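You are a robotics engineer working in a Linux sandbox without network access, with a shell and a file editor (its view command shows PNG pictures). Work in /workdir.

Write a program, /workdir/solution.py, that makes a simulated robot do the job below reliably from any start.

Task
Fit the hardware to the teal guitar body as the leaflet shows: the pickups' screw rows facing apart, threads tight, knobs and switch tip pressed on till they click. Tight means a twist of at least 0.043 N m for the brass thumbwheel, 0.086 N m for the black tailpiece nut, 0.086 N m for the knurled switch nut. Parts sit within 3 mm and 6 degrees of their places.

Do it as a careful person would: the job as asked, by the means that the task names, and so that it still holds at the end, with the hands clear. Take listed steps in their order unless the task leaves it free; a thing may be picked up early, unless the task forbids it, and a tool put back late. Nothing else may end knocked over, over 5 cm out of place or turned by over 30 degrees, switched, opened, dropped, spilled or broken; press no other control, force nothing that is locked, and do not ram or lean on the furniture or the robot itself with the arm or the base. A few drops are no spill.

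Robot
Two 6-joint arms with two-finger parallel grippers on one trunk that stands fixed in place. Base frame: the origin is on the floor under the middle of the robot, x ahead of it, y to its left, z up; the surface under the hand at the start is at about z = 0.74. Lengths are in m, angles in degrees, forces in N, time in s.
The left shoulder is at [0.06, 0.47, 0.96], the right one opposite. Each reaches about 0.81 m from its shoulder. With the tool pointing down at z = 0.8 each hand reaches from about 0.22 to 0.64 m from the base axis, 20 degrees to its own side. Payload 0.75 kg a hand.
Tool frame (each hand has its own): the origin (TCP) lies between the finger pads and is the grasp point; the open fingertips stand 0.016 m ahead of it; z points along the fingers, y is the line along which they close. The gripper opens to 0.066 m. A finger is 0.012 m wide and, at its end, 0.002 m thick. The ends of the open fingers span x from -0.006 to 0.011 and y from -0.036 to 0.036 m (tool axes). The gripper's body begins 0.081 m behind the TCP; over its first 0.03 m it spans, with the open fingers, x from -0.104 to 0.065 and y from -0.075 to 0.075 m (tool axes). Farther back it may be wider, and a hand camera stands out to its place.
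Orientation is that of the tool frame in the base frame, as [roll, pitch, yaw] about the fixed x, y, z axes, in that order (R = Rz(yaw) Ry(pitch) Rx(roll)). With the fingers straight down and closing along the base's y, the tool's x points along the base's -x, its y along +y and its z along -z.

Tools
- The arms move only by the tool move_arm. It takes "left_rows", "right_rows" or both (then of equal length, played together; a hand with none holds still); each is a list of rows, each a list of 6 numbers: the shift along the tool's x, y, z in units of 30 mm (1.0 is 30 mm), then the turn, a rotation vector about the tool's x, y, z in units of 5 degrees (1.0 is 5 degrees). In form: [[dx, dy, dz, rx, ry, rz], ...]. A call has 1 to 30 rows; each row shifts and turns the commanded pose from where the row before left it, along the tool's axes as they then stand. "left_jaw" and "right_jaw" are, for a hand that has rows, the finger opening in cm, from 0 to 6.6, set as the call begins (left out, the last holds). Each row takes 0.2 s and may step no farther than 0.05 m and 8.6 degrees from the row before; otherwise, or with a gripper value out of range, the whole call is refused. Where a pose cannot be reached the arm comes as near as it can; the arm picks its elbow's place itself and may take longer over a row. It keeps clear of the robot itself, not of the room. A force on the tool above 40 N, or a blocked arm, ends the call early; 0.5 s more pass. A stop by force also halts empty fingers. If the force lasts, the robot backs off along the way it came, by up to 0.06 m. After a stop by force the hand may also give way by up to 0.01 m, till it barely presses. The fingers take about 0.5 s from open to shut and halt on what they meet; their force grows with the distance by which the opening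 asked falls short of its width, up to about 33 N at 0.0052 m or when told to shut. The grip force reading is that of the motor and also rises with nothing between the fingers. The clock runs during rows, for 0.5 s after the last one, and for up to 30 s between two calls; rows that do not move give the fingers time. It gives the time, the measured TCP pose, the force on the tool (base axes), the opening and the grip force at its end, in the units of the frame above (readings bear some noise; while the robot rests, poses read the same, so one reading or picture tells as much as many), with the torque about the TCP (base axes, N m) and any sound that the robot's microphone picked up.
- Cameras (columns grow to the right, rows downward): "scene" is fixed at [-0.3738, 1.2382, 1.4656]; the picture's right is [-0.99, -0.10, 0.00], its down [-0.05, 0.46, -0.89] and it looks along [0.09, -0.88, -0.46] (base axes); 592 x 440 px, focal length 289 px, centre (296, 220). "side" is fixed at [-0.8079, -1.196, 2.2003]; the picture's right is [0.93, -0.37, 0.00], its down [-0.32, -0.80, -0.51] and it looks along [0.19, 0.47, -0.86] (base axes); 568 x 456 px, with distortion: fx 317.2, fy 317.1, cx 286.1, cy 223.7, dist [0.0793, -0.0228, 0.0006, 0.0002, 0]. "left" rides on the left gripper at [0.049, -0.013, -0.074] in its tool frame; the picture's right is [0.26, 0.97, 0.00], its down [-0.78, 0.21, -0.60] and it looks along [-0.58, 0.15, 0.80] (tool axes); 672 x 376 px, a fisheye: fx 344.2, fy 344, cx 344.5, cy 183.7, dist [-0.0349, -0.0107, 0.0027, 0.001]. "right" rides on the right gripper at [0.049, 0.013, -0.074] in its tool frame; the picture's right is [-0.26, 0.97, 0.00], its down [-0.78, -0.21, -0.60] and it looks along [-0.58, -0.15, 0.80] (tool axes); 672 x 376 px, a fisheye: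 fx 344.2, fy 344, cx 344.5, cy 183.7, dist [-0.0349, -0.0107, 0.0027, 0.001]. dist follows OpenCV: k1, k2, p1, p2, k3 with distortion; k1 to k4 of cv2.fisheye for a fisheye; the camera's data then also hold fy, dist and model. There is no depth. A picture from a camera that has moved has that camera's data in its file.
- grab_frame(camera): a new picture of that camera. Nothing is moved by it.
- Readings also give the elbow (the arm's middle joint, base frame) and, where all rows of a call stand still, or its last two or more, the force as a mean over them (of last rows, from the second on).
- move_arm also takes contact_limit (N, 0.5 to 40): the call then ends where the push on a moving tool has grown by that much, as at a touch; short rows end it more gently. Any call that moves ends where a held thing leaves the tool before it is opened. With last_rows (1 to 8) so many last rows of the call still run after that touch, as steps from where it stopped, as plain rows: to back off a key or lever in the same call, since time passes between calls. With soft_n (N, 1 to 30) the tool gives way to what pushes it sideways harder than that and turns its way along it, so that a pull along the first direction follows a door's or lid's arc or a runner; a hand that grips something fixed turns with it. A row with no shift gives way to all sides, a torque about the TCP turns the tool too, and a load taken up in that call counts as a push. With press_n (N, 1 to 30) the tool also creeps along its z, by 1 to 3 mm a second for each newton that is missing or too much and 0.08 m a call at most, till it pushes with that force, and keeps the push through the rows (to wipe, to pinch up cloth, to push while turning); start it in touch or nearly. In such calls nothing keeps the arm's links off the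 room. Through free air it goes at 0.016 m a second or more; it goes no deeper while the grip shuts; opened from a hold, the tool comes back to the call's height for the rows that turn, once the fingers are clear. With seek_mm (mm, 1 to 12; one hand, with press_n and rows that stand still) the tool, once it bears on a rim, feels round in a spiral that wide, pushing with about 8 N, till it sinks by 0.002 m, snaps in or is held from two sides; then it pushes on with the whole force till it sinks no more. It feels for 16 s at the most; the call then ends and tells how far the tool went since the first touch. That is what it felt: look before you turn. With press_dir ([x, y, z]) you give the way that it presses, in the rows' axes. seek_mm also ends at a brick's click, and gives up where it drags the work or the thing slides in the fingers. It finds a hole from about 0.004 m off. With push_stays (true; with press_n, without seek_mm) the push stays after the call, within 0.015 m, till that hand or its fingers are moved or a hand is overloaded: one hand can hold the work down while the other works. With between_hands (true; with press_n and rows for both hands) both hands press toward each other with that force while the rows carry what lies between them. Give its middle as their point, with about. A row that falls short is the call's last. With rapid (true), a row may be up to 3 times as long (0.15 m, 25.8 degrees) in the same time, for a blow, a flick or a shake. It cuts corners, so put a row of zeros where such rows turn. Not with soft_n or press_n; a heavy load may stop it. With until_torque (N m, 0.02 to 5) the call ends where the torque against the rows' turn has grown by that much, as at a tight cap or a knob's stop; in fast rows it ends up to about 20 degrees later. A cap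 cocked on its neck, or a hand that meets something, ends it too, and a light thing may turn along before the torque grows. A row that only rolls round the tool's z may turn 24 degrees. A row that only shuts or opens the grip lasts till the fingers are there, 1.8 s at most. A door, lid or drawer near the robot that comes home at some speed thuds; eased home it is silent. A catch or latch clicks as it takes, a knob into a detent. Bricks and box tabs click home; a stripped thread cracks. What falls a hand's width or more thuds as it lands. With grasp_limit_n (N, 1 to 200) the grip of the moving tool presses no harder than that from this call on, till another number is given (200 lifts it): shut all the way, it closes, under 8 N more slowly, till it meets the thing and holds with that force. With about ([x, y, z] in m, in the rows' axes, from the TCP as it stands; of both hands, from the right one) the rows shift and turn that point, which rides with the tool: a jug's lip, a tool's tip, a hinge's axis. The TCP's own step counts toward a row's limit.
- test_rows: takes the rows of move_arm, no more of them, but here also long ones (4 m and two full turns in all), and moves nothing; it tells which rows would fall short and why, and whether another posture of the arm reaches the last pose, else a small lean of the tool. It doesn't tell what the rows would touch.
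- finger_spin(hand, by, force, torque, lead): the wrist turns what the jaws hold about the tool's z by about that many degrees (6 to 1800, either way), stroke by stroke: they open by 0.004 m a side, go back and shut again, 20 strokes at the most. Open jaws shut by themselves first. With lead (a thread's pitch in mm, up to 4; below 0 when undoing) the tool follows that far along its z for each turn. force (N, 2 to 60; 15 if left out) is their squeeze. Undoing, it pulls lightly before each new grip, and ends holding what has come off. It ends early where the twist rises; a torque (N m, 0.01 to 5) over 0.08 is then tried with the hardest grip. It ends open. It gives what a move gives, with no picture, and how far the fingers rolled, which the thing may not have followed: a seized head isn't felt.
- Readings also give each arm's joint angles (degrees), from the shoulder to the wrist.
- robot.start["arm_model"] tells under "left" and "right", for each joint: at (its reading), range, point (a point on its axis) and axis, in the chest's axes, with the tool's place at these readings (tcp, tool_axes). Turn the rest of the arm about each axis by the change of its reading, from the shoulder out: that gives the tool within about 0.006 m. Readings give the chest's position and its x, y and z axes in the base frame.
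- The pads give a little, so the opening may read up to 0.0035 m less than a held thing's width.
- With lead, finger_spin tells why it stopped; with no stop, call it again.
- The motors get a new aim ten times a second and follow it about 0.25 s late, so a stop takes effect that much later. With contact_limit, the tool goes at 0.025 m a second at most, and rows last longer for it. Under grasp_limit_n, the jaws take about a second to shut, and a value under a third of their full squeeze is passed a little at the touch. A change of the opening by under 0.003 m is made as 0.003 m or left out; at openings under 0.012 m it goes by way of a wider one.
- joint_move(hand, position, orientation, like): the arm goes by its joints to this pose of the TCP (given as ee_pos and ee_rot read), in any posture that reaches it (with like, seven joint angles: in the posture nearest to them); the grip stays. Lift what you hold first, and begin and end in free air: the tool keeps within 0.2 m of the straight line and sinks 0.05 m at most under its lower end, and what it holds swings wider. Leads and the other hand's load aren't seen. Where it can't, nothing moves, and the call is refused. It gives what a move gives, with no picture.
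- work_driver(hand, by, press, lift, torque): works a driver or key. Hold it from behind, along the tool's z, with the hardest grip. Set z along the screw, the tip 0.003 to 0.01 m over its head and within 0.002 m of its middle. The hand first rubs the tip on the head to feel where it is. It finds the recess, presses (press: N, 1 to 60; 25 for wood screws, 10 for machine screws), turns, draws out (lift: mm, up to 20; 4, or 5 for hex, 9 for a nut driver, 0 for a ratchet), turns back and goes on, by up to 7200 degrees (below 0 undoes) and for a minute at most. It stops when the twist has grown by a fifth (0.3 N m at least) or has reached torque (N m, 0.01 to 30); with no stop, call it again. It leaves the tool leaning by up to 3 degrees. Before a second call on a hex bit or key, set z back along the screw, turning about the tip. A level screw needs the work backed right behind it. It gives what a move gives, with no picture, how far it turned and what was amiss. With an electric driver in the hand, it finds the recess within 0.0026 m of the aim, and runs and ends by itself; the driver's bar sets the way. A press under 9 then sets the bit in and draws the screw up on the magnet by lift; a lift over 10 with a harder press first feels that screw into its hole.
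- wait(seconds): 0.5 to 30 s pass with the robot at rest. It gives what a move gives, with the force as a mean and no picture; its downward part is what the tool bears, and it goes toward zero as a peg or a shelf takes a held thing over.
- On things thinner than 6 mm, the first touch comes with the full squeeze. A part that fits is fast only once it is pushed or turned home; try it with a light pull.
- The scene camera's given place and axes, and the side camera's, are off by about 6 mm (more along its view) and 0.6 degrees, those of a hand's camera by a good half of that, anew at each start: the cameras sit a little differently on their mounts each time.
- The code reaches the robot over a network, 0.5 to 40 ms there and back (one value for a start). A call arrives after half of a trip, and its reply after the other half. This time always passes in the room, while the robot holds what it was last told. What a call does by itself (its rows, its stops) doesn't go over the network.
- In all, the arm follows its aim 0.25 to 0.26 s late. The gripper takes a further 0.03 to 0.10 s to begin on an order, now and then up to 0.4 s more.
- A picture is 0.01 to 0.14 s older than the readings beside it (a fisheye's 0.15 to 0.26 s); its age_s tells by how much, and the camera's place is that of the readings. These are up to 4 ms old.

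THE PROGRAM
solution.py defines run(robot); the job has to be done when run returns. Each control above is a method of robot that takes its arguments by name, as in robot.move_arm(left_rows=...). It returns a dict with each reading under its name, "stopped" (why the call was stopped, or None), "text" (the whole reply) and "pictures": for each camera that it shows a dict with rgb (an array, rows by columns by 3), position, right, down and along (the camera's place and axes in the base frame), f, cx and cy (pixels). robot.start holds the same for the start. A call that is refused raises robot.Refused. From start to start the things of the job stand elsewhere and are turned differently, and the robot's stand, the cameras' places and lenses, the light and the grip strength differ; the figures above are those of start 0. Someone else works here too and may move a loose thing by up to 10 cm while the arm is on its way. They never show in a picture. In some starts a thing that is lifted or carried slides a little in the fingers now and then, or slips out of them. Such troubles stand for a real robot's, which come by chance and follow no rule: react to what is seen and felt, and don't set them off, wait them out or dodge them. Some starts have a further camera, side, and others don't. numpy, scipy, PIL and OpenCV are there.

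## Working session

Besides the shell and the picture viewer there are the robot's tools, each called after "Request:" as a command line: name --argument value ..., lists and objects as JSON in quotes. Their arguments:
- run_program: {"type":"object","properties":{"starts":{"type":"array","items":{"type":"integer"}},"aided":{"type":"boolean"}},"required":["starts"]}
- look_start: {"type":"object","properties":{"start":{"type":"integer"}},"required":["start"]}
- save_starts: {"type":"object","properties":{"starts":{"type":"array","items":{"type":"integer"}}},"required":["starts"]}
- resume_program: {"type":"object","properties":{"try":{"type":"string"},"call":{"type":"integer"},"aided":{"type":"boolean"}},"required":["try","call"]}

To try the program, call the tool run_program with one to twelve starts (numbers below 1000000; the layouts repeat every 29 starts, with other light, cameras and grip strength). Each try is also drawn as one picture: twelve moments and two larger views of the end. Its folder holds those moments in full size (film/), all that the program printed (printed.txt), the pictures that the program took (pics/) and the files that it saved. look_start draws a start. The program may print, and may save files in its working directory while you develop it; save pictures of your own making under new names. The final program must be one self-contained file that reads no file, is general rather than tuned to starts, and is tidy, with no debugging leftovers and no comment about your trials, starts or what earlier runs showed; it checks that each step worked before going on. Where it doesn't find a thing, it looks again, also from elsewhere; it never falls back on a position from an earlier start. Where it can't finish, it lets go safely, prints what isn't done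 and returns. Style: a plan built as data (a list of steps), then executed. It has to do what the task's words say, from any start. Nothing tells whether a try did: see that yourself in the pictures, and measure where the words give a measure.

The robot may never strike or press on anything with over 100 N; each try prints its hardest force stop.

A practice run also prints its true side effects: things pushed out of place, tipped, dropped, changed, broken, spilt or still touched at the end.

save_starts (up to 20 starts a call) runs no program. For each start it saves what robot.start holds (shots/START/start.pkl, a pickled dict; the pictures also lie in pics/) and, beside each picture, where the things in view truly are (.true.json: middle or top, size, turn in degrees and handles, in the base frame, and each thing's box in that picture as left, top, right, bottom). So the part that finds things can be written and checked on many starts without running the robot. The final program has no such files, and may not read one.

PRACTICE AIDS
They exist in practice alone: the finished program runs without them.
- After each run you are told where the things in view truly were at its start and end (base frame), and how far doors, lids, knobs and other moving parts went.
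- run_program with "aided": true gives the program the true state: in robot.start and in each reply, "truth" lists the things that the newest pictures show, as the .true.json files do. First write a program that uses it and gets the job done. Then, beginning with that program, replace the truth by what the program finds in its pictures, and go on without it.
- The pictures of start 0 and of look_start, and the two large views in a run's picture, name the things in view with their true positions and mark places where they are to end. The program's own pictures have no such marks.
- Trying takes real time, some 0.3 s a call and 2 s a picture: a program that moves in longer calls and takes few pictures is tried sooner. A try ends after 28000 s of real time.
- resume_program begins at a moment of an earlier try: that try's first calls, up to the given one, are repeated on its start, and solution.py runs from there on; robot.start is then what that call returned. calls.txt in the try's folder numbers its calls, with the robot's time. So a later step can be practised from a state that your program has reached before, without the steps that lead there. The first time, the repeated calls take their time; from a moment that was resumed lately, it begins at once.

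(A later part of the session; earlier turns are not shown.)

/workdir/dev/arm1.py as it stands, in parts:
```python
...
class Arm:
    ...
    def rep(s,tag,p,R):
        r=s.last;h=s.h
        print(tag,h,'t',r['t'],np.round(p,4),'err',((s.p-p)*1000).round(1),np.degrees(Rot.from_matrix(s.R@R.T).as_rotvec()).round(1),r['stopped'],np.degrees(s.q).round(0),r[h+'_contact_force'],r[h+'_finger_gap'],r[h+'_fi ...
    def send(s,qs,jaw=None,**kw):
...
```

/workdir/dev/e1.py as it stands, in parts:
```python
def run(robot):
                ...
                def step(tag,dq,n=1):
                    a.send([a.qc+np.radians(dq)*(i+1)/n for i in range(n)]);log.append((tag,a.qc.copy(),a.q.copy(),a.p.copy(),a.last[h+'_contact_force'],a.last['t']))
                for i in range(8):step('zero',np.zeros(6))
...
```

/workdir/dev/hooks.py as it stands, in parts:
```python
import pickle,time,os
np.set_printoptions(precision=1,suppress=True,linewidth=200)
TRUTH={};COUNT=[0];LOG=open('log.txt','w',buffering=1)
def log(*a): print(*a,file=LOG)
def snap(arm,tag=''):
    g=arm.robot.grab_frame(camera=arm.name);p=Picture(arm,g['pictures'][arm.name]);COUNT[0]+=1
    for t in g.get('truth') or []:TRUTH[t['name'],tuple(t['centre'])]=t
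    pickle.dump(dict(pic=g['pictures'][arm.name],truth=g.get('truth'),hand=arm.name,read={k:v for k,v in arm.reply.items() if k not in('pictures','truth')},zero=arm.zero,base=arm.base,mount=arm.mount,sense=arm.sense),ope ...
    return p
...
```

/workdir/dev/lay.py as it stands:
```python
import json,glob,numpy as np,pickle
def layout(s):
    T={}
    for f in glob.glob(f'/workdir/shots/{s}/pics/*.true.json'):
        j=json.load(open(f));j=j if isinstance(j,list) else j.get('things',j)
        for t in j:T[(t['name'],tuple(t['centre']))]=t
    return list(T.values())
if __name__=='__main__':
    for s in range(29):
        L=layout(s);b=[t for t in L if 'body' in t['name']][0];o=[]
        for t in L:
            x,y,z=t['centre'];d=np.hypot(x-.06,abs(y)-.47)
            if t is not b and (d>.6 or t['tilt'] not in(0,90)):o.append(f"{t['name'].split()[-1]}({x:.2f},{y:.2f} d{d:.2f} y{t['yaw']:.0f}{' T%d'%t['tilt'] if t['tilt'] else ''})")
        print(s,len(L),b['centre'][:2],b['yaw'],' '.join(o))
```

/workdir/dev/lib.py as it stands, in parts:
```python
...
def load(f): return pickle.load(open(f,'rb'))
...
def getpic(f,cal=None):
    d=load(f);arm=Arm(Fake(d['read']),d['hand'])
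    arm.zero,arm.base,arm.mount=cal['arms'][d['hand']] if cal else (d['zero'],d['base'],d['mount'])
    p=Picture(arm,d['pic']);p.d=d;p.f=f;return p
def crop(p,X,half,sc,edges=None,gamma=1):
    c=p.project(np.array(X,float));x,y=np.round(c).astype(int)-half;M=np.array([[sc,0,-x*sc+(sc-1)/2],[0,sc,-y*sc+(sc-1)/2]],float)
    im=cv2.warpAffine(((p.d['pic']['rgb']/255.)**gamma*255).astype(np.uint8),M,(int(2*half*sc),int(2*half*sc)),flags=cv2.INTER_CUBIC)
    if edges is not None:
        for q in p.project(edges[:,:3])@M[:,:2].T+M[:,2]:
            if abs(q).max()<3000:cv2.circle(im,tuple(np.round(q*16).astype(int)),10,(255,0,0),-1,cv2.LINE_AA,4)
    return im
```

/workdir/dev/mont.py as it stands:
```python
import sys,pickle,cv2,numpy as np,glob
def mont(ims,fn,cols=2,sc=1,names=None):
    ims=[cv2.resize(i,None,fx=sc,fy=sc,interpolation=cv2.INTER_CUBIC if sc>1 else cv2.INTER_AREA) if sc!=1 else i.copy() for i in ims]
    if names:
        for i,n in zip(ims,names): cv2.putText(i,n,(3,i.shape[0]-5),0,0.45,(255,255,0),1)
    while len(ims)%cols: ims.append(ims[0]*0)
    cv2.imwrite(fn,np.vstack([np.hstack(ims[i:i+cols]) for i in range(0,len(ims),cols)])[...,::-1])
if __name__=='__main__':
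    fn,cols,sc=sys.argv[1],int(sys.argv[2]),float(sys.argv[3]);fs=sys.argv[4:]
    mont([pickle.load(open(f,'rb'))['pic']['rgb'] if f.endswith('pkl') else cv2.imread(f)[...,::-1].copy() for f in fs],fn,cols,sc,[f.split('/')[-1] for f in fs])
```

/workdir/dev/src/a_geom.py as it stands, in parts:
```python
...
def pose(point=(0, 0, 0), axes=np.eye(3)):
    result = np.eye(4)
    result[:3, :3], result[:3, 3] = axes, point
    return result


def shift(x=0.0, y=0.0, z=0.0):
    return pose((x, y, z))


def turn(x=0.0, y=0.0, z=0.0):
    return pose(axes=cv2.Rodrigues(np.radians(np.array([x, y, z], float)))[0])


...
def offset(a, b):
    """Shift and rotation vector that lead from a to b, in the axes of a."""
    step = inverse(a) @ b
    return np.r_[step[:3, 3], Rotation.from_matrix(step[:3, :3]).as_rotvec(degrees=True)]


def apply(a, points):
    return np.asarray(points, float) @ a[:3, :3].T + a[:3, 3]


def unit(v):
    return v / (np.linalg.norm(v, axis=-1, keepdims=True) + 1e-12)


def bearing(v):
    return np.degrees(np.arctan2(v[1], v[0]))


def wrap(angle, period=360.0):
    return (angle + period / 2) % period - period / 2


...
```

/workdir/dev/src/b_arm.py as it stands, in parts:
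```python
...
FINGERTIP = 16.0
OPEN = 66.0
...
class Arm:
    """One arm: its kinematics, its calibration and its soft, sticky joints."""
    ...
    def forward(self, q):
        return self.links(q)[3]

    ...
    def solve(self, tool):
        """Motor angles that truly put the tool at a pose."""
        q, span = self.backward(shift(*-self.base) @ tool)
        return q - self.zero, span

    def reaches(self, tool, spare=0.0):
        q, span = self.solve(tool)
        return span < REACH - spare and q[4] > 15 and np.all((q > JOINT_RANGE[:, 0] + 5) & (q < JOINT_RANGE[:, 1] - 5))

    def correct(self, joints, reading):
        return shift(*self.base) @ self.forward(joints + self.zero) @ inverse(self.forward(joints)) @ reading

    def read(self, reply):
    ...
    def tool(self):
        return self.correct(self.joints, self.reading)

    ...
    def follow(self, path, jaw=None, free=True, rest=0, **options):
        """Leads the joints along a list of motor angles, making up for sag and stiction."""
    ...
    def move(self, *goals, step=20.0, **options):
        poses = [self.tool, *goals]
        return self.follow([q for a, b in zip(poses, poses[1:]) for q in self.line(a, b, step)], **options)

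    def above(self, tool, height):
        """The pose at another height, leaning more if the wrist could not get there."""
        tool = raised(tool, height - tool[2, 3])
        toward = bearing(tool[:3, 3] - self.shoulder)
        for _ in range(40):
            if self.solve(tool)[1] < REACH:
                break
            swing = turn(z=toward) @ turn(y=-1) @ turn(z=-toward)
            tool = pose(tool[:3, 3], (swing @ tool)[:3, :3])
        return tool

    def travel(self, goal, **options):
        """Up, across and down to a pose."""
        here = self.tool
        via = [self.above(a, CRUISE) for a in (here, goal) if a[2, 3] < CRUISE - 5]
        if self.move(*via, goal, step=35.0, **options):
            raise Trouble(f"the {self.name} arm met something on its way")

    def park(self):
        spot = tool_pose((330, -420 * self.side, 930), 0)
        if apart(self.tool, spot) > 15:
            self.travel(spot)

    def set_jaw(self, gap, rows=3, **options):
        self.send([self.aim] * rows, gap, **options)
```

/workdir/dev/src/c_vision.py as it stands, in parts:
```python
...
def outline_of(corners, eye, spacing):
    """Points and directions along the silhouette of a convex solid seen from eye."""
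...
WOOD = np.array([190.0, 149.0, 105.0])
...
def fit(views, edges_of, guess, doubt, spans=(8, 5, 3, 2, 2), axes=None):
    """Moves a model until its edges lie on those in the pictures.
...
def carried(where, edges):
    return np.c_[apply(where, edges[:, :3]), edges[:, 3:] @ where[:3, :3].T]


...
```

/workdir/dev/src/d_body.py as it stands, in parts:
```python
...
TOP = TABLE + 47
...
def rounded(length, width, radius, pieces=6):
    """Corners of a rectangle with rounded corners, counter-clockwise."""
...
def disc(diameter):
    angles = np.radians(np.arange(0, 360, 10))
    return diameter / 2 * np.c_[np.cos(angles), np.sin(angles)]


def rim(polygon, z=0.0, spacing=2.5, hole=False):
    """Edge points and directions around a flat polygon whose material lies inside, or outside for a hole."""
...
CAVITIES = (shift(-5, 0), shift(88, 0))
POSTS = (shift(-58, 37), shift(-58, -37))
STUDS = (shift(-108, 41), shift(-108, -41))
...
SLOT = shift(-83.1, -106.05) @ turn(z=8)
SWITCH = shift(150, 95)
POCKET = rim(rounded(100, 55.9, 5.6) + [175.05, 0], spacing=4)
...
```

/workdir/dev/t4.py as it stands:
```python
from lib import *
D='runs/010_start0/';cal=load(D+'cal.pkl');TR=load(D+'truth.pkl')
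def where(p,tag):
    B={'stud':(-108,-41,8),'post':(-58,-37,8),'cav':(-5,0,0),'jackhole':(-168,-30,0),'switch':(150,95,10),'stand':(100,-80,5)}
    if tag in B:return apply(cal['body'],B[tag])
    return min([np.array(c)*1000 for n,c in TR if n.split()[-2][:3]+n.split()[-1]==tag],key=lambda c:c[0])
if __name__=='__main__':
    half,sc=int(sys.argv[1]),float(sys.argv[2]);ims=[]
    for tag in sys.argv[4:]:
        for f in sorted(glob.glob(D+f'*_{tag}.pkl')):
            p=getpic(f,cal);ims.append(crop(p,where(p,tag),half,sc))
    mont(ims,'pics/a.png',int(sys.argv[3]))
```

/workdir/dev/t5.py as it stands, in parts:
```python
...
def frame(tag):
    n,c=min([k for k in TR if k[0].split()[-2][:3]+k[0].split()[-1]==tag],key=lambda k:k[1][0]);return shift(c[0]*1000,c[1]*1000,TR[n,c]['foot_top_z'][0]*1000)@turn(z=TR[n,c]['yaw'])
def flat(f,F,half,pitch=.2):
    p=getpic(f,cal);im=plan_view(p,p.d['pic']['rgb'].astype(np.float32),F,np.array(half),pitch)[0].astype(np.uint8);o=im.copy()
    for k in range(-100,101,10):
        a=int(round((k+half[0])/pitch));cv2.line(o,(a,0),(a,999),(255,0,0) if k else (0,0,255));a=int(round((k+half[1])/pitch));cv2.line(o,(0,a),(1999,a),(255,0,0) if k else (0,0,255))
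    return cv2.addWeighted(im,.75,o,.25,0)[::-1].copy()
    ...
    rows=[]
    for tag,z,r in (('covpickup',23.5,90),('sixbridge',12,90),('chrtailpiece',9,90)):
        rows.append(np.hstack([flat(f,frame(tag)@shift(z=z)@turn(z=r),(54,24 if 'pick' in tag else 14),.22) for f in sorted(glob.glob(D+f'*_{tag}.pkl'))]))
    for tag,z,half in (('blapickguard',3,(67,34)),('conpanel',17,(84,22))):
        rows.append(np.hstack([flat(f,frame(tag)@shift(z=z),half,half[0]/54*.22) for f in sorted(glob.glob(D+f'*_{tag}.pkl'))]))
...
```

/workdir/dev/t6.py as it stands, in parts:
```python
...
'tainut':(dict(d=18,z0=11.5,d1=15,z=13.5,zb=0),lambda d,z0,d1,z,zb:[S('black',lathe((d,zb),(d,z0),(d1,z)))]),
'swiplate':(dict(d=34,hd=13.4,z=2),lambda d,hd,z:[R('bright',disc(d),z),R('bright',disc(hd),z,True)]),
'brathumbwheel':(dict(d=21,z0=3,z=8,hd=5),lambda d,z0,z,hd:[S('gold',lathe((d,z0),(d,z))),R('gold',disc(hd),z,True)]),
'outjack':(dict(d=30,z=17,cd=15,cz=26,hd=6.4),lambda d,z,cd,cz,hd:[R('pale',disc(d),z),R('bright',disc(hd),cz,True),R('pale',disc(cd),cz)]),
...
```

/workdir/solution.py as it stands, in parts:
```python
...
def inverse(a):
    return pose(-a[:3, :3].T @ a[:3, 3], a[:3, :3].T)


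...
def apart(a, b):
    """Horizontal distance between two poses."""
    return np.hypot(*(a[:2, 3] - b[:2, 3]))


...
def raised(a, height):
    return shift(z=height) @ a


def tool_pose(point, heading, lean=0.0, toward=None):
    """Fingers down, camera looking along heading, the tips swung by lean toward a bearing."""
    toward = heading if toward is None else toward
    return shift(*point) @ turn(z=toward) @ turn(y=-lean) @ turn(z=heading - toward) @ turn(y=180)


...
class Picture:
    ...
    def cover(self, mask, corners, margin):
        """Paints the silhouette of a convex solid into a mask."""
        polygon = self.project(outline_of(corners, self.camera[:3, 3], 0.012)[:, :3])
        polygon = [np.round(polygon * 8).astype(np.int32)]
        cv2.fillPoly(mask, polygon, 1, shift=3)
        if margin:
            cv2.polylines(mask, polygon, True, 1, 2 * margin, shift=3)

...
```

View /workdir/pics/a.png

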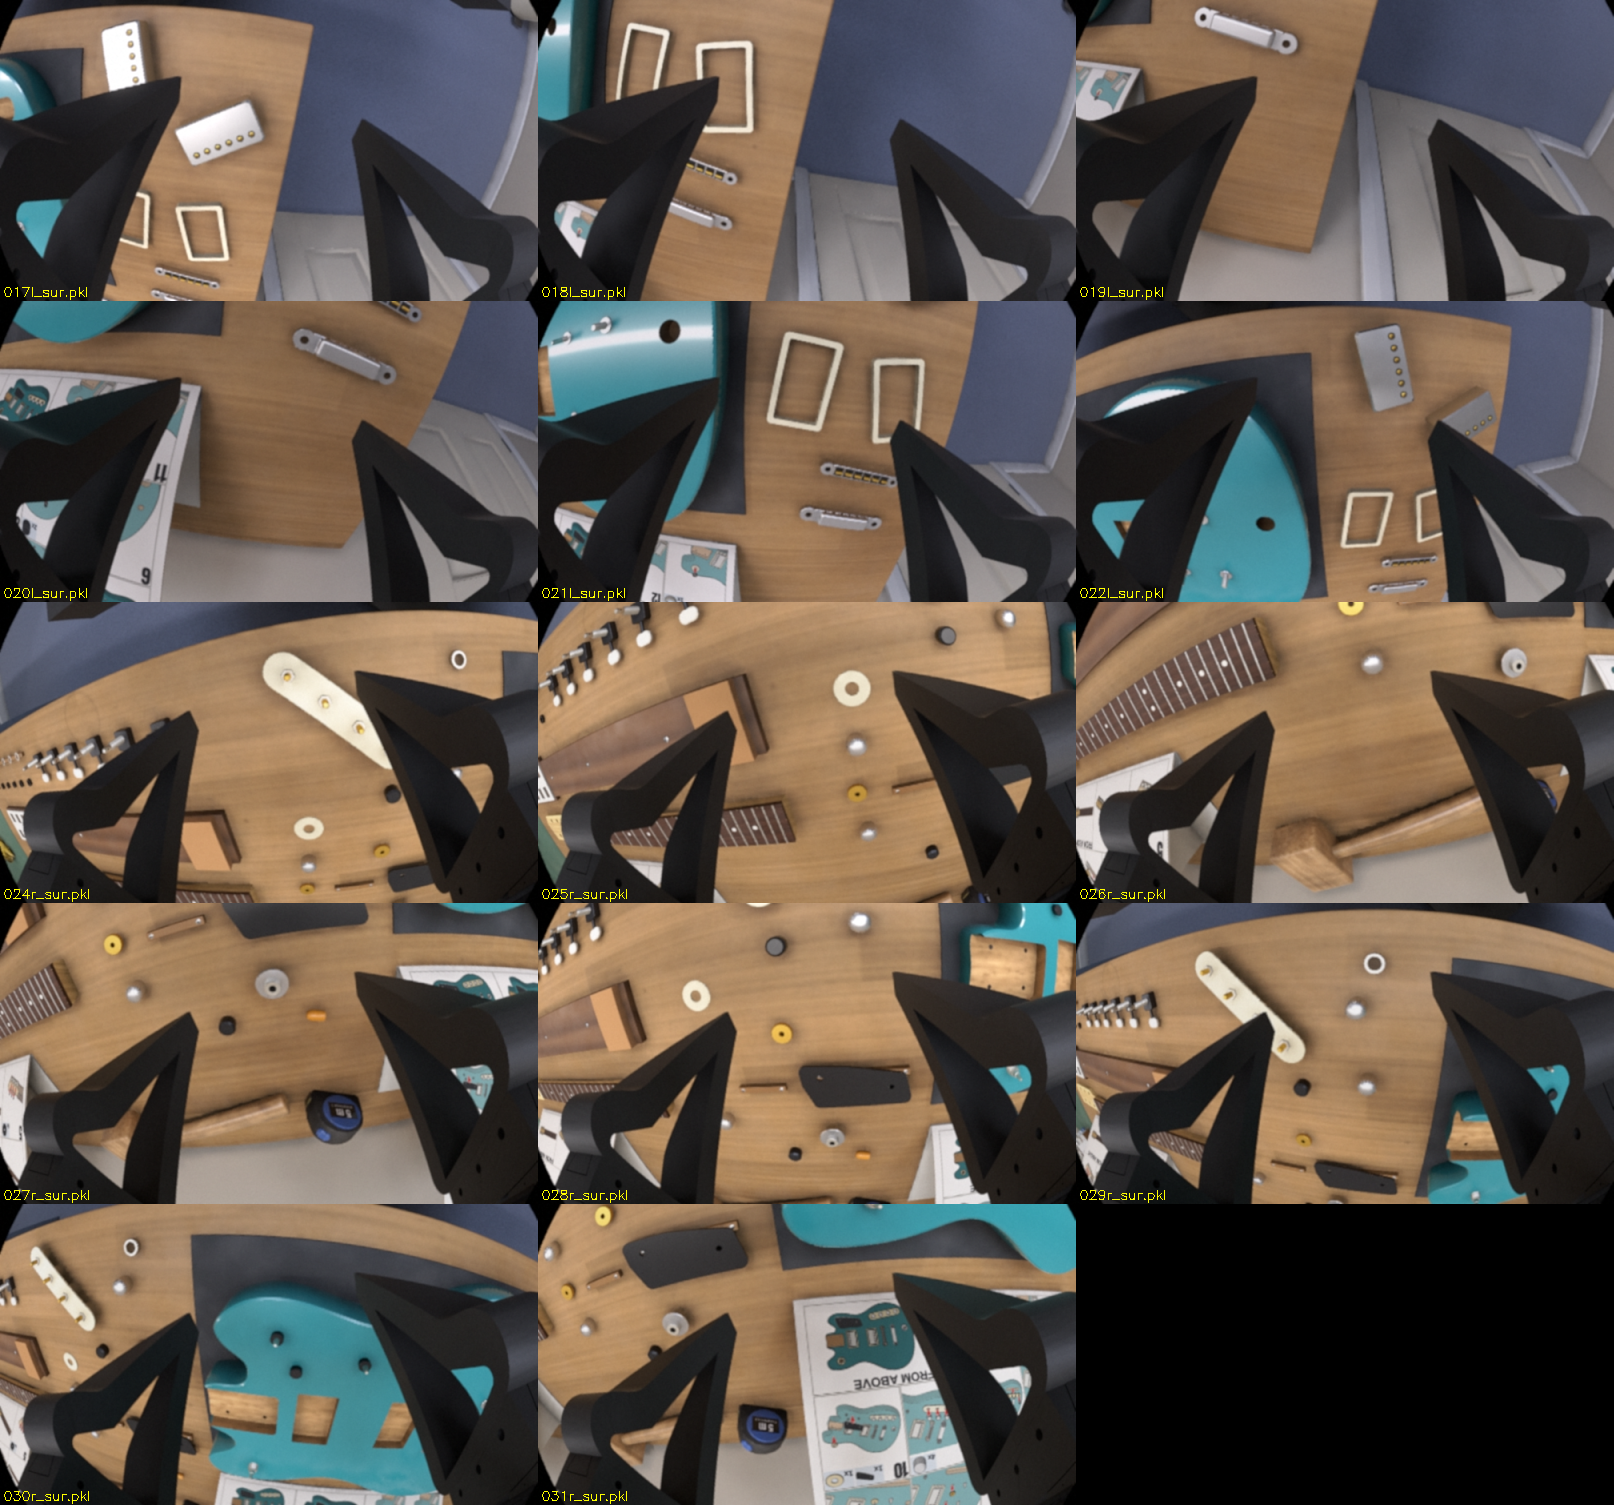

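```bash
cd /workdir; cat > dev/t8.py <<'E'
from lib import *
from lay import layout
SH={'L':np.array([60,470]),'R':np.array([60,-470])}
for s in range(29):
    L=layout(s);b=[t for t in L if 'body' in t['name']][0];B=shift(b['centre'][0]*1000,b['centre'][1]*1000,TOP)@turn(z=b['yaw'])
    o=[]
    for n,T in (('P',POSTS[0]),('p',POSTS[1]),('S',STUDS[0]),('s',STUDS[1]),('nk',CAVITIES[1]),('sw',SWITCH)):
        p=(B@T)[:2,3];o.append('%s %d/%d'%(n,*[np.linalg.norm(p-v) for v in SH.values()]))
    f=[]
    for t in L:
        c=np.array(t['centre'][:2])*1000;v=c-SH['L' if c[1]>100 else 'R'];d=np.linalg.norm(v);n=t['name'].split()[-1]
        if n in('pickup','ring','bridge','tailpiece','panel','pickguard','tip') and d>595:
            f.append('%s %d@%d'%(n[:5],d,wrap(t['yaw']+(0 if n in('panel','pickguard') else 90)-bearing(v),180)))
    print(s,len(L),' '.join(o),'|',' '.join(f))
E
python3 dev/t8.py
```

```text
0 16 P 572/698 p 520/656 S 543/741 s 481/696 nk 657/563 sw 764/593 | 
1 16 P 540/738 p 484/698 S 514/782 s 448/740 nk 617/600 sw 726/624 | ring 650@-5 bridg 635@1
2 16 P 607/659 p 558/614 S 575/700 s 517/654 nk 698/527 sw 803/566 | picku 627@45
3 16 P 572/698 p 520/656 S 543/741 s 481/696 nk 657/563 sw 764/593 | ring 655@-54
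4 16 P 572/698 p 520/656 S 543/741 s 481/696 nk 657/563 sw 764/593 | ring 633@37
5 16 P 572/698 p 520/656 S 543/741 s 481/696 nk 657/563 sw 764/593 | tailp 617@-36
6 16 P 572/698 p 520/656 S 543/741 s 481/696 nk 657/563 sw 764/593 | ring 693@7 bridg 600@-17
7 16 P 580/768 p 521/725 S 556/810 s 487/765 nk 649/633 sw 760/663 | tailp 662@-72 pickg 613@66
8 16 P 572/698 p 520/656 S 543/741 s 481/696 nk 657/563 sw 764/593 | tailp 689@76
9 16 P 572/698 p 520/656 S 543/741 s 481/696 nk 657/563 sw 764/593 | 
10 16 P 572/698 p 520/656 S 543/741 s 481/696 nk 657/563 sw 764/593 | picku 616@11 tailp 596@44
11 16 P 580/768 p 521/725 S 556/810 s 487/765 nk 649/633 sw 760/663 | tailp 684@-80 pickg 613@66
12 16 P 637/700 p 585/651 S 607/739 s 546/688 nk 721/574 sw 829/618 | tailp 627@30
13 16 P 644/621 p 598/574 S 610/661 s 555/612 nk 740/495 sw 844/541 | bridg 658@-11 tailp 610@7
14 16 P 552/702 p 492/671 S 529/749 s 459/716 nk 619/557 sw 730/565 | picku 710@76
15 16 P 606/657 p 556/613 S 575/699 s 516/654 nk 695/524 sw 801/560 | tailp 646@-86
16 16 P 540/738 p 484/698 S 514/782 s 448/740 nk 617/600 sw 726/624 | ring 618@-23 tailp 662@-7
17 16 P 540/738 p 484/698 S 514/782 s 448/740 nk 617/600 sw 726/624 | picku 622@-85 tailp 632@-68
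18 16 P 575/703 p 522/661 S 547/746 s 484/701 nk 659/568 sw 766/599 | bridg 686@16
19 16 P 643/692 p 590/644 S 613/732 s 552/681 nk 727/565 sw 834/609 | bridg 649@87
20 16 P 572/698 p 520/656 S 543/741 s 481/696 nk 657/563 sw 764/593 | ring 667@-82
21 16 P 572/698 p 520/656 S 543/741 s 481/696 nk 657/563 sw 764/593 | tailp 607@-72
22 16 P 572/698 p 520/656 S 543/741 s 481/696 nk 657/563 sw 764/593 | tailp 615@38
23 16 P 643/692 p 590/644 S 613/732 s 552/681 nk 727/565 sw 834/609 | tailp 705@6
24 16 P 572/698 p 520/656 S 543/741 s 481/696 nk 657/563 sw 764/593 | tailp 672@-25
25 16 P 596/668 p 546/624 S 565/710 s 506/664 nk 686/535 sw 792/571 | picku 685@13
26 16 P 510/780 p 451/742 S 488/824 s 418/785 nk 579/639 sw 689/657 | tailp 719@-13
27 16 P 643/692 p 590/644 S 613/732 s 552/681 nk 727/565 sw 834/609 | bridg 601@86 tailp 694@-73
28 16 P 572/698 p 520/656 S 543/741 s 481/696 nk 657/563 sw 764/593 | tailp 631@-74
```

```bash
cd /workdir; cat > dev/t9.py <<'E'
from t5 import *
fs=sorted(glob.glob(D+'*_covpickup.pkl'))
r=[flat(f,frame('covpickup')@shift(z=23.8)@turn(z=90),(42,24),.17) for f in fs]
ims=[np.hstack(r)]
for tag,z,half in (('chrtailpiece',8,(60,60)),):
    ims.append(np.hstack([cv2.resize(crop(getpic(f,cal),where(None,tag),120,2),(r[0].shape[1],r[0].shape[1])) for f in sorted(glob.glob(D+f'*_{tag}.pkl'))]))
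cv2.imwrite('pics/a.png',np.vstack(ims)[...,::-1])
E
python3 dev/t9.py
```

```text
(no output)
```

View /workdir/pics/a.png

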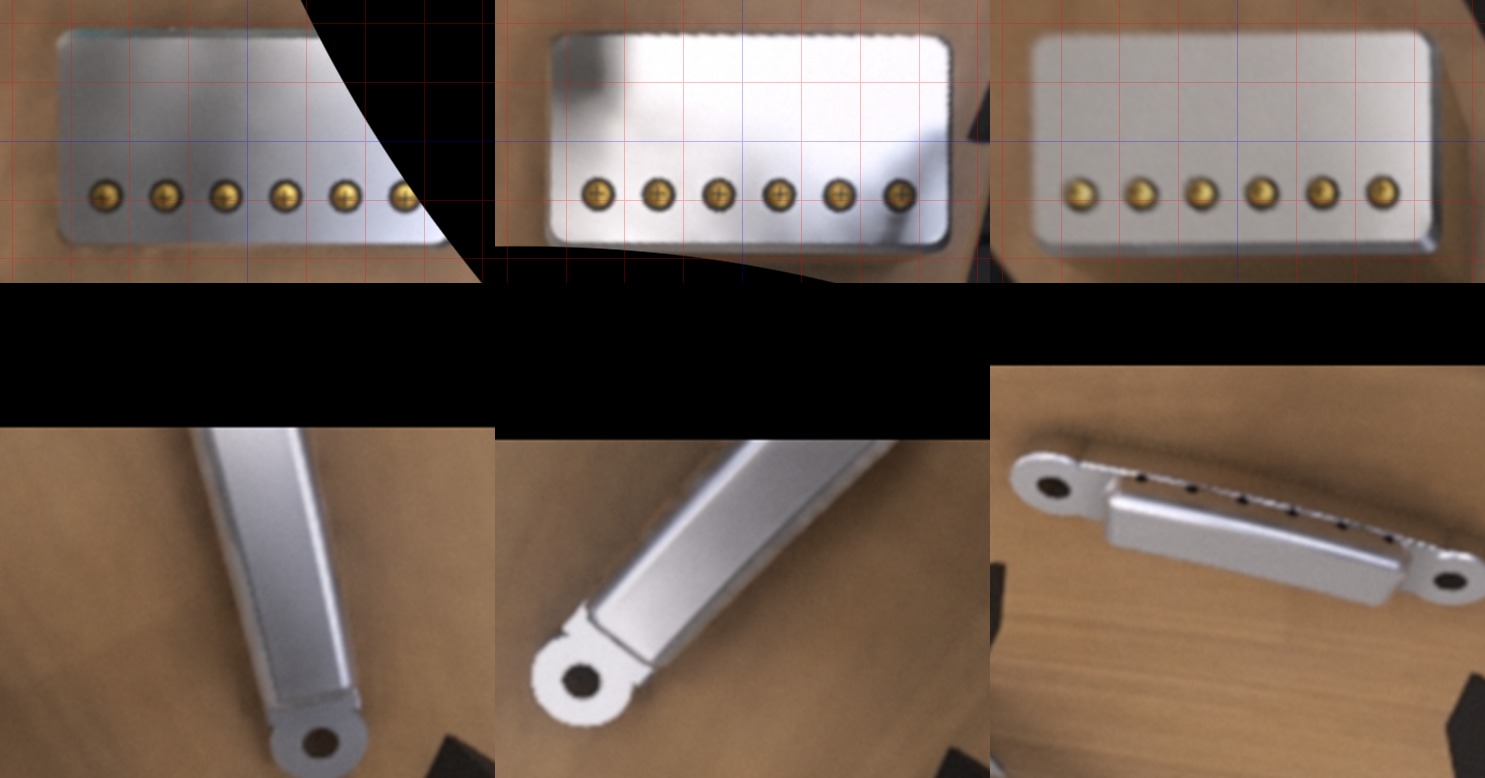

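```bash
cd /workdir; sed -i 's/^SWITCH = shift(150, 95)/SWITCH = shift(150, 94)/' dev/src/d_body.py
cat > dev/src/e_parts.py <<'E'
# ---------------------------------------------------------------- the parts
# A part's frame lies in the middle of its underside; the fingers close along its x.

def prism(polygon, low, high):
    return np.vstack([np.c_[polygon, np.full(len(polygon), z)] for z in (low, high)])


def lathe(*profile):
    return np.vstack([np.c_[disc(diameter), np.full(36, z)] for diameter, z in profile])


def softened(polygon, reach):
    share = np.linspace(0, 1, 5)[:, None]
    return np.vstack([b + reach * (unit(a - b) * (1 - share) ** 2 + unit(c - b) * share ** 2)
                      for a, b, c in zip(np.roll(polygon, 1, 0), polygon, np.roll(polygon, -1, 0))])


def bores(diameter, z, centres=((0, 0),)):
    return np.vstack([rim(disc(diameter) + centre, z, 1.2, hole=True) for centre in centres])


def ears(diameter, distance, z):
    arc = rim(disc(diameter), z, 1.2)
    return np.vstack([carried(turn(z=angle) @ shift(y=distance), arc[arc[:, 1] > -3]) for angle in (0, 180)])


@dataclass(eq=False)
class Kind:
    name: str
    features: list      # (look, edges) or (look, corners of a convex solid)
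    solids: list        # convex solids that make up the part
    width: float        # between the pads
    grip: float         # height of the fingertips over the underside
    period: float = 0   # turn after which it is the same again; 0 if it is round
    holds: tuple = (0,)     # where along y it may be held

    def edges(self, where, picture):
        return [(look, carried(where, shape) if shape.shape[1] == 6 else outline_of(apply(where, shape), picture.camera[:3, 3], 0.008))
                for look, shape in self.features]

    @property
    def corners(self):
        return np.vstack(self.solids)

    @property
    def height(self):
        return self.corners[:, 2].max()

    @property
    def radius(self):
        return np.hypot(*self.corners[:, :2].T).max()


SCREWS = [(9.5, 10.4 * k) for k in np.arange(6) - 2.5]
SHAFTS = [(0, 38.0 * k) for k in np.arange(4) - 1.5]
GUARD_OUTLINE = softened(np.array([(-29.5, -63.9), (10.5, -54.4), (22.6, 6.3), (26.4, 56.8), (3.9, 57.4), (-29.5, 44.3)]), 6) + [3, 0]
GUARD_HOLES = [(-2.5, -39.1), (13.6, 36.5)]
TIP_SHAPE = lathe((9.9, 0), (11.4, 5), (11.4, 13.7), (6.6, 17.9))

PICKUP = Kind("pickup", [("pale", rim(rounded(36.6, 68.6, 3.2), 23.4, 2)), ("bright", bores(5.9, 23.5, SCREWS))],
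              [prism(rounded(38, 70, 4), 0, 24)], 38, 15, 360, (0, -10, 10))
RING = Kind("pickup ring", [("bright", rim(rounded(49.4, 81.3, 4.2), 8, 2)), ("bright", rim(rounded(38.8, 70.8, 2), 8, 2, hole=True))],
            [prism(rounded(49.4, 81.3, 4.2), 0, 8)], 49.4, 2.5, 180, (0, -10, 10))
BRIDGE = Kind("bridge", [("pale", ears(13.4, 37, 10.5)), ("bright", bores(5.1, 10.5, [(0, -37), (0, 37)]))],
              [prism(rounded(13.6, 87.6, 6.8), 0, 10.5), prism(rounded(6, 62, 1), 10, 14)], 12.6, 3, 180, (0, -10, 10))
TAILPIECE = Kind("tailpiece", [("pale", ears(18.4, 41, 7.5)), ("bright", bores(6.7, 7.5, [(0, -41), (0, 41)]))],
                 [prism(rounded(19, 101, 9.5), 0, 7.5), prism(rounded(15, 61, 1), 7, 14)], 16, 3, 180, (0, -10, 10))
PANEL = Kind("control panel", [("bright", rim(rounded(34, 158, 17, 12), 18, 3))]
             + [("gold", lathe((5.8, 22), (5.8, 31), (4.8, 31.5)) + [*at, 0]) for at in SHAFTS],
             [prism(rounded(34, 158, 17), 15, 18), prism(rounded(22, 136, 11), 0, 15)]
             + [lathe((10, 18), (6, 31.5)) + [*at, 0] for at in SHAFTS], 34, 13, 180, (0, -19, 19, -38, 38))
JACK = Kind("output jack", [("pale", rim(disc(30), 16.3, 1.5)), ("pale", rim(disc(14.2), 25.5, 1.2)), ("bright", bores(6.1, 25.5))],
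            [lathe((30, 14), (30, 16.3)), lathe((15, 0), (15, 25.5))], 30, 12)
WHEEL = Kind("thumbwheel", [("gold", lathe((20.4, 3.3), (20.4, 8))), ("gold", bores(4.8, 8))], [lathe((21, 0), (21, 8))], 20.6, 2.5)
CAP_NUT = Kind("tailpiece nut", [("black", lathe((17.8, 0), (17.8, 11.5), (13.5, 13.5)))], [lathe((18, 0), (18, 13.5))], 17.8, 5)
KNOB = Kind("knob", [("pale", lathe((16.6, 14.5), (13, 17.6), (3, 19)))], [lathe((19, 0), (19, 15), (10, 19))], 19, 5)
GUARD = Kind("pickguard", [("black", prism(GUARD_OUTLINE, 0, 3)), ("bright", bores(5.2, 3, GUARD_HOLES))],
             [prism(GUARD_OUTLINE, 0, 3)], 53, -1, 360, (14,))
PLATE = Kind("switch plate", [("bright", rim(disc(33.7), 2, 1.5)), ("bright", bores(12.9, 2))], [lathe((34, 0), (34, 2))], 33.7, 0)
SWITCH_NUT = Kind("switch nut", [("pale", rim(disc(18.2), 7, 1.2)), ("pale", bores(12.2, 7))], [lathe((19, 0), (19, 7))], 18.6, 2)
TIP = Kind("switch tip", [("gold", TIP_SHAPE)], [TIP_SHAPE], 11.6, 7)


E
cat > dev/t10.py <<'E'
from t5 import *
K={'covpickup':PICKUP,'picring':RING,'sixbridge':BRIDGE,'chrtailpiece':TAILPIECE,'conpanel':PANEL,'outjack':JACK,'brathumbwheel':WHEEL,'tainut':CAP_NUT,'domknob':KNOB,'blapickguard':GUARD,'swiplate':PLATE,'swinut':SWITCH_NUT}
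ims=[]
for tag,k in K.items():
    T=frame(tag)@(turn(z=-90) if k in(PANEL,GUARD) else np.eye(4));o=[]
    for f in sorted(glob.glob(D+f'*_{tag}.pkl')):
        p=getpic(f,cal);p.arm.tint=WOOD/[165,128,94]
        r=fit([(p,p.hidden)],k.edges,T,(5,5,.3,.1,.1,3),(20,14,8,5,3,2));o.append(f'{offset(T,r.pose)[[0,1,2,5]].round(1)} {r.matched}/{r.seen}')
        big=k.radius>20;ims.append(crop(p,r.pose[:3,3]+[0,0,k.height/2],150 if big else 60,1/1.2 if big else 2.5/1.2,np.vstack([e for l,e in k.edges(r.pose,p)]))[:249,:249])
    print(tag,*o)
mont(ims,'pics/a.png',6)
for n in 'lr':
    v=[]
    for f in sorted(glob.glob(D+f'*{n}_sur.pkl')):
        a=load(f)['pic']['rgb'].reshape(-1,3).astype(float);m=(a[:,0]>80)&(abs(a[:,2]/(a[:,0]+1)-.57)<.08)&(abs(a[:,1]/(a[:,0]+1)-.78)<.06);v.append(a[m])
    print(np.median(np.vstack(v),0))
E
python3 dev/t10.py; tail -5 runs/010_start0/calls.txt | cut -c1-150; grep -n "grab" runs/010_start0/calls.txt | sed -n '16,18p;31p' | cut -c1-150
```

```text
covpickup [-0.5  1.5 -0.3 -0.6] 79/157 [-0.6  1.2 -1.  -0.3] 137/189 [-1.1 -1.7 -0.8  0.4] 149/192
picring [-0.9 -2.3  0.3  0.1] 177/178 [-1.1 -2.2  0.8  0.1] 149/149 [-1.7 -2.   1.2 -0. ] 217/219
sixbridge [-2.8  0.9 -0.1  0.3] 36/36 [-2.2  1.4 -0.  -0.6] 36/36 [-2.2  3.3  0.5  1.2] 59/72
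chrtailpiece [ 3.6 -1.7 -0.   0.8] 46/46 [ 2.4 -2.8 -0.1 -0.7] 46/46 [ 3.2 -3.3  0.4  0.5] 76/92
conpanel [ 1.8  1.5 -1.   0.6] 134/141 [ 1.7  2.1 -0.1  0.7] 193/201 [2.3 3.1 0.1 0.6] 177/221
outjack [-3.5  0.7 -0.4  0.1] 66/114 [-3.3  1.  -0.5 -0. ] 70/114 [-3.2  1.  -0.4  0.2] 75/114
brathumbwheel [-1.8  1.9 -0.4 -0. ] 64/76 [-2.4  2.4 -0.2 -0.3] 66/77 [-2.5  3.8 -0.1  0.7] 52/59
tainut [-1.5  1.8 -0.1 -0.5] 36/60 [-1.7  1.9 -0.1  0.1] 41/61 [-3.3  4.1 -0.3  0.1] 50/51
domknob [ 2.2 -0.6 -0.2 -0.2] 38/54 [3.2 0.  0.1 0.5] 32/55 [2.9 1.1 0.1 0.2] 20/36
blapickguard [-3.3  0.  -1.2  0.4] 193/206 [-3.4 -0.3 -0.6  0.3] 197/206 [ 0.3  0.6  0.4 -4.1] 84/243
swiplate [-1.7  2.1 -0.8 -0.3] 100/103 [-1.8  2.4 -0.6  0.8] 94/98 [-1.9  3.4  0.3 -0. ] 103/103
swinut [ 1.3  0.6 -0.3 -0.1] 78/78 [ 1.3  1.1 -0.   0.2] 78/78 [1.2 2.7 0.1 0.2] 69/78
[143. 110.  81.]
[169. 133.  96.]
206 504.5 s move_arm
207 504.6 s grab_frame
208 508.7 s move_arm
209 508.8 s grab_frame
210 511.7 s move_arm
36:36 77.3 s grab_frame
39:39 83.0 s grab_frame
41:41 84.8 s grab_frame
68:68 111.0 s grab_frame
```

View /workdir/pics/a.png

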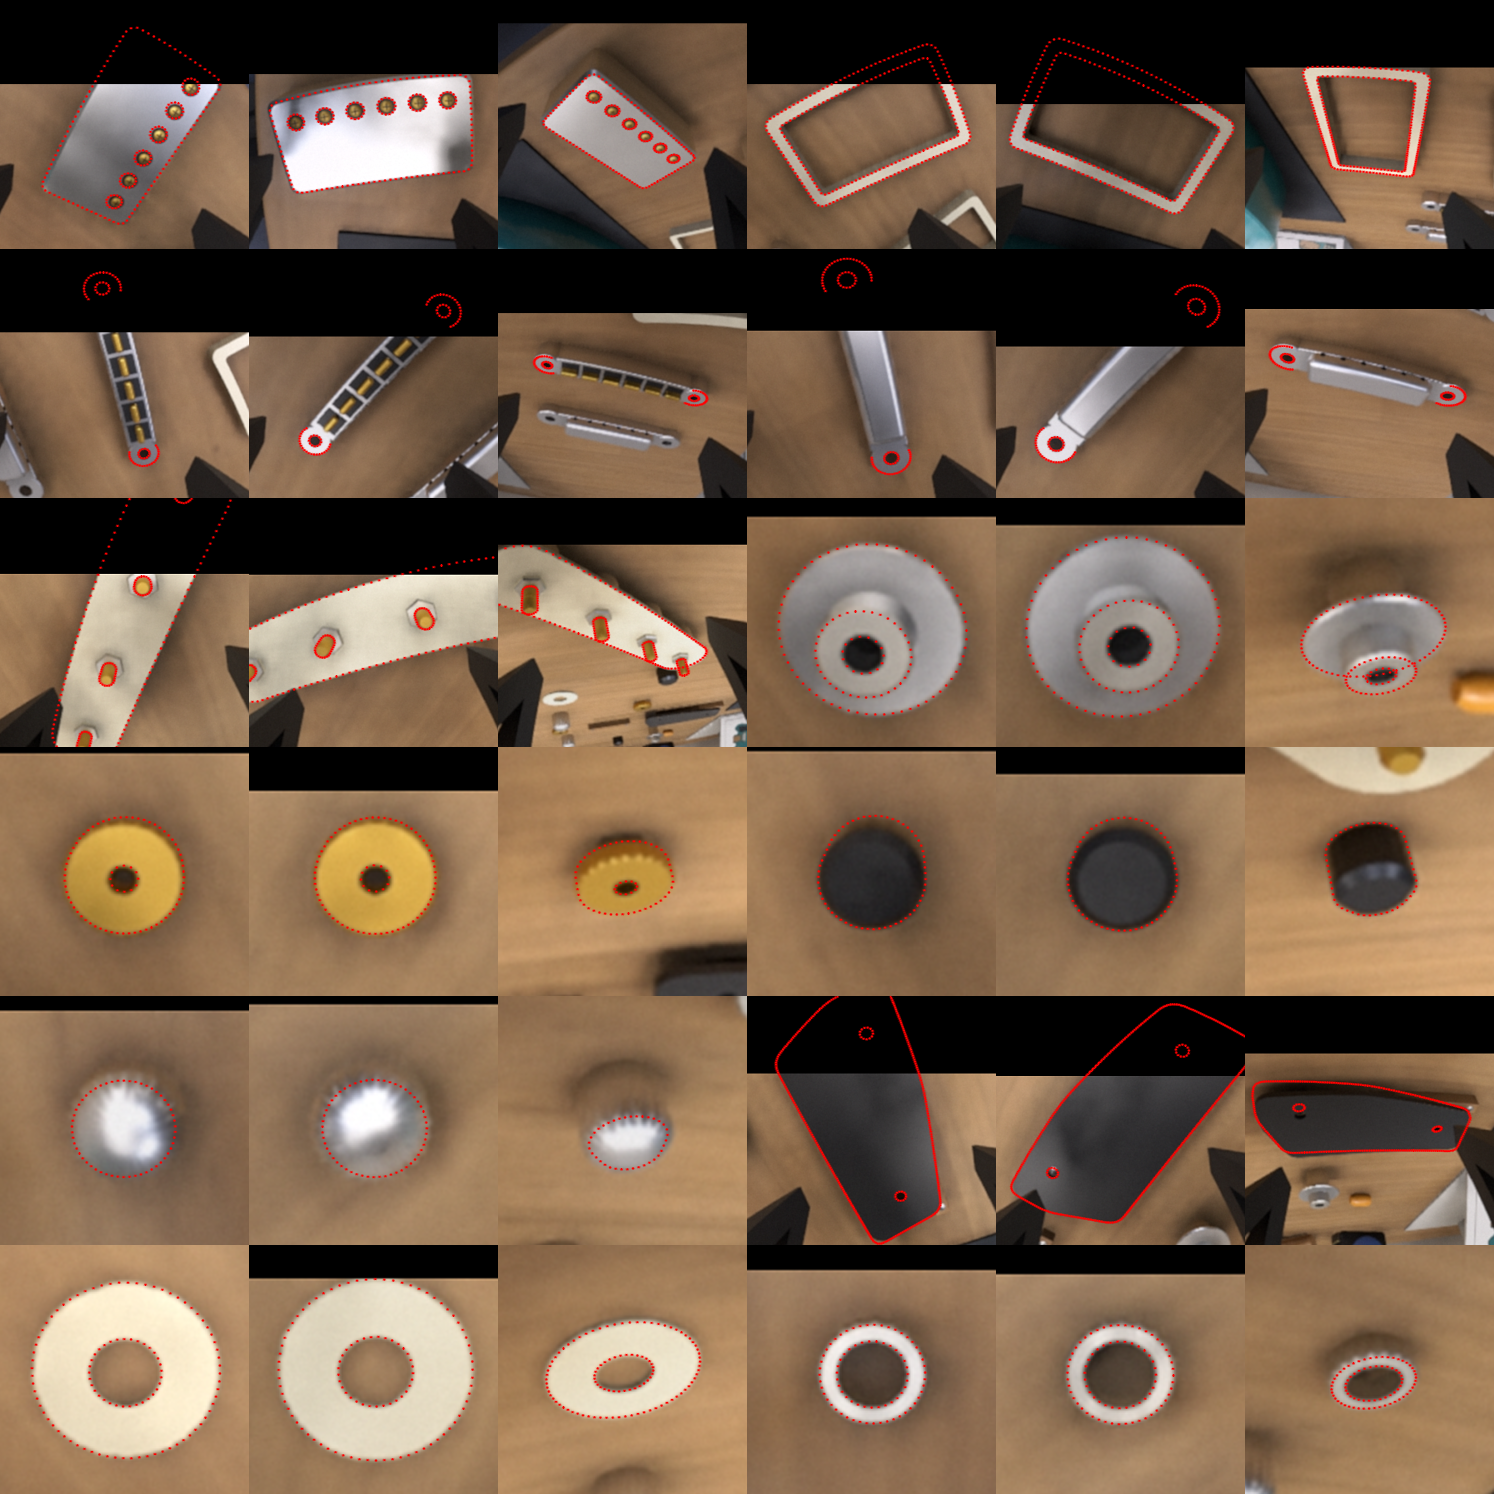

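```bash
cd /workdir; python3 - <<'E'
s=open('dev/src/b_arm.py').read()
s=s.replace('''    def above(self, tool, height):''','''    def trim(self, goal, point, tolerance=0.25, tries=5):
        """Brings a point that rides with the tool over its place, with the wrist alone."""
        def miss(tool):
            return np.r_[(apply(goal, point) - apply(tool, point))[:2], (goal[:3, :3] @ offset(tool, goal)[3:])[2]]

        for _ in range(tries):
            error = miss(self.tool)
            log('   trim', error.round(2), round(self.tool[2, 3] - goal[2, 3], 1))  # dev
            if np.linalg.norm(error * [1, 1, 0.5]) < tolerance:
                break
            slopes = np.array([error - miss(self.correct(self.joints + q, self.forward(self.joints + q) @ inverse(self.forward(self.joints)) @ self.reading))
                               for q in np.eye(6)[3:]])
            self.follow([self.joints + np.r_[0, 0, 0, np.linalg.solve(slopes.T, error)]])

    def above(self, tool, height):''')
open('dev/src/b_arm.py','w').write(s)
E
cat > dev/x1.py <<'E'
import pickle
CAL=pickle.load(open('/workdir/runs/010_start0/cal.pkl','rb'));TR=pickle.load(open('/workdir/runs/010_start0/truth.pkl','rb'))
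def resume(robot):
    A=[Arm(robot,h) for h in('left','right')]
    for a,t in zip(A,([143,110,81],[169,133,96])):a.zero,a.base,a.mount=CAL['arms'][a.name];a.tint=WOOD/t
    return A,CAL['body']
def spots(word):
    o=[]
    for (n,c),t in sorted(TR.items(),key=lambda k:k[0][1][0]):
        T=shift(c[0]*1000,c[1]*1000,t['foot_top_z'][0]*1000)@turn(z=t['yaw']-(90 if word in('panel','pickguard') else 0))
        if n.endswith(word) and all(apart(T,x)>10 for x in o):o.append(T)
    return o
def grasp(kind,heading,lean=0,hold=0,x=3.0):
    d=min((kind.height-kind.grip)/2,5)
    g=tool_pose((0,hold,0),heading,lean)@shift(-x,0,d-FINGERTIP)
    return raised(g,kind.grip-apply(g,[(8.3,0,16),(-1.4,0,16)])[:,2].min())
def st(a):r=a.reply;return 't%.0f gap %.1f ff %.0f F %s'%(r['t'],a.gap,r[a.name+'_finger_force'],r[a.name+'_contact_force'])
def see(a,kind,T,doubt=(5,5,.3,.1,.1,3),spans=(20,14,8,5,3,2),tag='see',p=None,axes=None):
    p=p or snap(a,tag);r=fit([(p,p.hidden)],kind.edges,T,doubt,spans,axes);log(' ',tag,kind.name,offset(T,r.pose).round(2),r.matched,r.seen);p.r=r
    pickle.dump((kind.name,r.pose),open(f'{COUNT[0]:03d}_{tag}.fit','wb'));return r.pose,p
def pick(a,kind,T,g,force=200):
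    a.travel(T@g@shift(z=-45),jaw=OPEN,rest=1);T2,_=see(a,kind,T)
    T=T2 if kind.period else pose(T2[:3,3],T[:3,:3]);G=T@g
    a.move(G@shift(z=-kind.height+kind.grip-4),jaw=kind.width+12,step=12);a.move(G@shift(z=-3),step=5);a.trim(G@shift(z=-3),[0,0,12],.5,2);a.move(G,step=2)
    log('  at',offset(G,a.tool).round(2),st(a));a.set_jaw(0,5,grasp_limit_n=force);log('  shut',offset(G,a.tool).round(2),st(a))
    h=inverse(a.tool)@T;e=offset(inverse(g),h);n=inverse(g).copy();n[[0,2],3]=h[[0,2],3]
    a.move(raised(a.tool,15),step=6);log('  lifted',st(a),'nominal-held',(n[:3,3]-inverse(g)[:3,3]).round(2));return n
def hover(a,kind,body,seat,h,entry):
    a.travel(raised(body@seat,entry+10)@inverse(h),rest=1);p=snap(a,'hov');m=p.hidden.copy()
    for s in kind.solids:p.cover(m,apply(p.tool@h,s),6)
    f=fit([(p,m)],body_edges,body,(1.5,1.5,.6,.1,.1,.2));log('  body',offset(body,f.pose).round(2),f.matched,f.seen,np.sqrt(np.diag(np.linalg.inv(f.weight+np.diag(1/np.square([1.5,1.5,.6,.1,.1,.2]))))).round(2))
    T,_=see(a,kind,p.tool@h,(1.5,.2,.3,.2,1. if kind.period else .2,.5),(10,6,4,3,2),'hand',p,p.tool);h2=inverse(p.tool)@T
    return f.pose,h2
def lower(a,S,h,z,step=2):
    G=raised(S,z)@inverse(h);s=a.move(G,step=step);log('  lower',z,offset(S,a.tool@h).round(2),st(a),s);return offset(S,a.tool@h)[2]
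def put(a,kind,body,seat,h,entry,low):
    B,h=hover(a,kind,body,seat,h,entry);S=B@seat
    lower(a,S,h,entry+3);a.trim(raised(S,entry+3)@inverse(h),h[:3,3]);snap(a,'over');lower(a,S,h,entry-3)
    if low<entry-3:lower(a,S,h,low)
    return B,h
def leave(a,kind,T,tag='done'):
    a.set_jaw(kind.width+8);a.move(a.tool@shift(z=-35),step=10);a.set_jaw(OPEN);see(a,kind,T,(2,2,5,3,3,2),(14,8,5,3,2),tag)
def best(a,kind,T,S,lean=0):
    o=[]
    for hd in(90,-90):
        for fl in([0,180] if kind.period==180 else [0]):
            g=grasp(kind,hd,lean);P=[T@g,S@turn(z=fl)@inverse(inverse(g))]
            if all(a.reaches(x) for x in P):o.append((sum(abs(a.solve(x)[0][5]) for x in P),hd,fl))
    _,hd,fl=min(o);return grasp(kind,hd,lean),turn(z=fl)
def facing(a,p,hd=0):return shift(*p)@turn(z=bearing(np.array(p)-a.shoulder)+hd)
def relay(R,kind,T,body,at=(0,-70)):
    g=grasp(kind,0);h=pick(R,kind,facing(R,T[:3,3]),g);S=facing(R,apply(body,[*at,0]));B,h=hover(R,kind,body,inverse(body)@S,h,0);S=B@inverse(body)@S
    lower(R,S,h,3);lower(R,S,h,-.3);leave(R,kind,S);R.park();return body@inverse(B)@S
def run(robot):
    (L,R),body=resume(robot)
    T=spots('pickup')[0];seat=CAVITIES[0]@turn(z=180);g,_=best(L,PICKUP,T,body@seat);h=pick(L,PICKUP,T,g)
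    B,h=put(L,PICKUP,body,seat,h,0,-13);leave(L,PICKUP,B@seat@shift(z=-14))
    T=spots('ring')[0];g,fl=best(L,RING,T,body@CAVITIES[0]);h=pick(L,RING,T,g)
    B,h=put(L,RING,body,CAVITIES[0]@fl,h,10,1);leave(L,RING,B@CAVITIES[0]@fl);L.park()
    T=relay(R,WHEEL,spots('thumbwheel')[0],body)
    g=grasp(WHEEL,0,x=1);h=pick(L,WHEEL,facing(L,T[:3,3]),g);seat=inverse(body)@facing(L,apply(body@POSTS[1],[0,0,0]))
    B,h=put(L,WHEEL,body,seat,h,22,17);snap(L,'on')
    for i in range(2):
        r=L.read(robot.finger_spin(hand='left',by=360,force=10,torque=.07,lead=1.0));log(r['text']);log(offset(B@seat,L.tool@h).round(2));see(L,WHEEL,L.tool@h,(1,1,4,2,2,.1),tag='spun')
E
cat > dev/mk.sh <<'E'
#!/bin/bash
cd /workdir; cat dev/src/*.py "$@" > solution.py; python3 -c "import ast;ast.parse(open('solution.py').read())"
E
sed -i 's/^np.set_printoptions(precision=1/np.set_printoptions(precision=2/' dev/hooks.py; dev/mk.sh dev/hooks.py dev/x1.py; sed -n 35,39p runs/010_start0/calls.txt
```

```text
35 77.3 s move_arm
36 77.3 s grab_frame
37 81.6 s move_arm
38 82.9 s move_arm
39 83.0 s grab_frame
```

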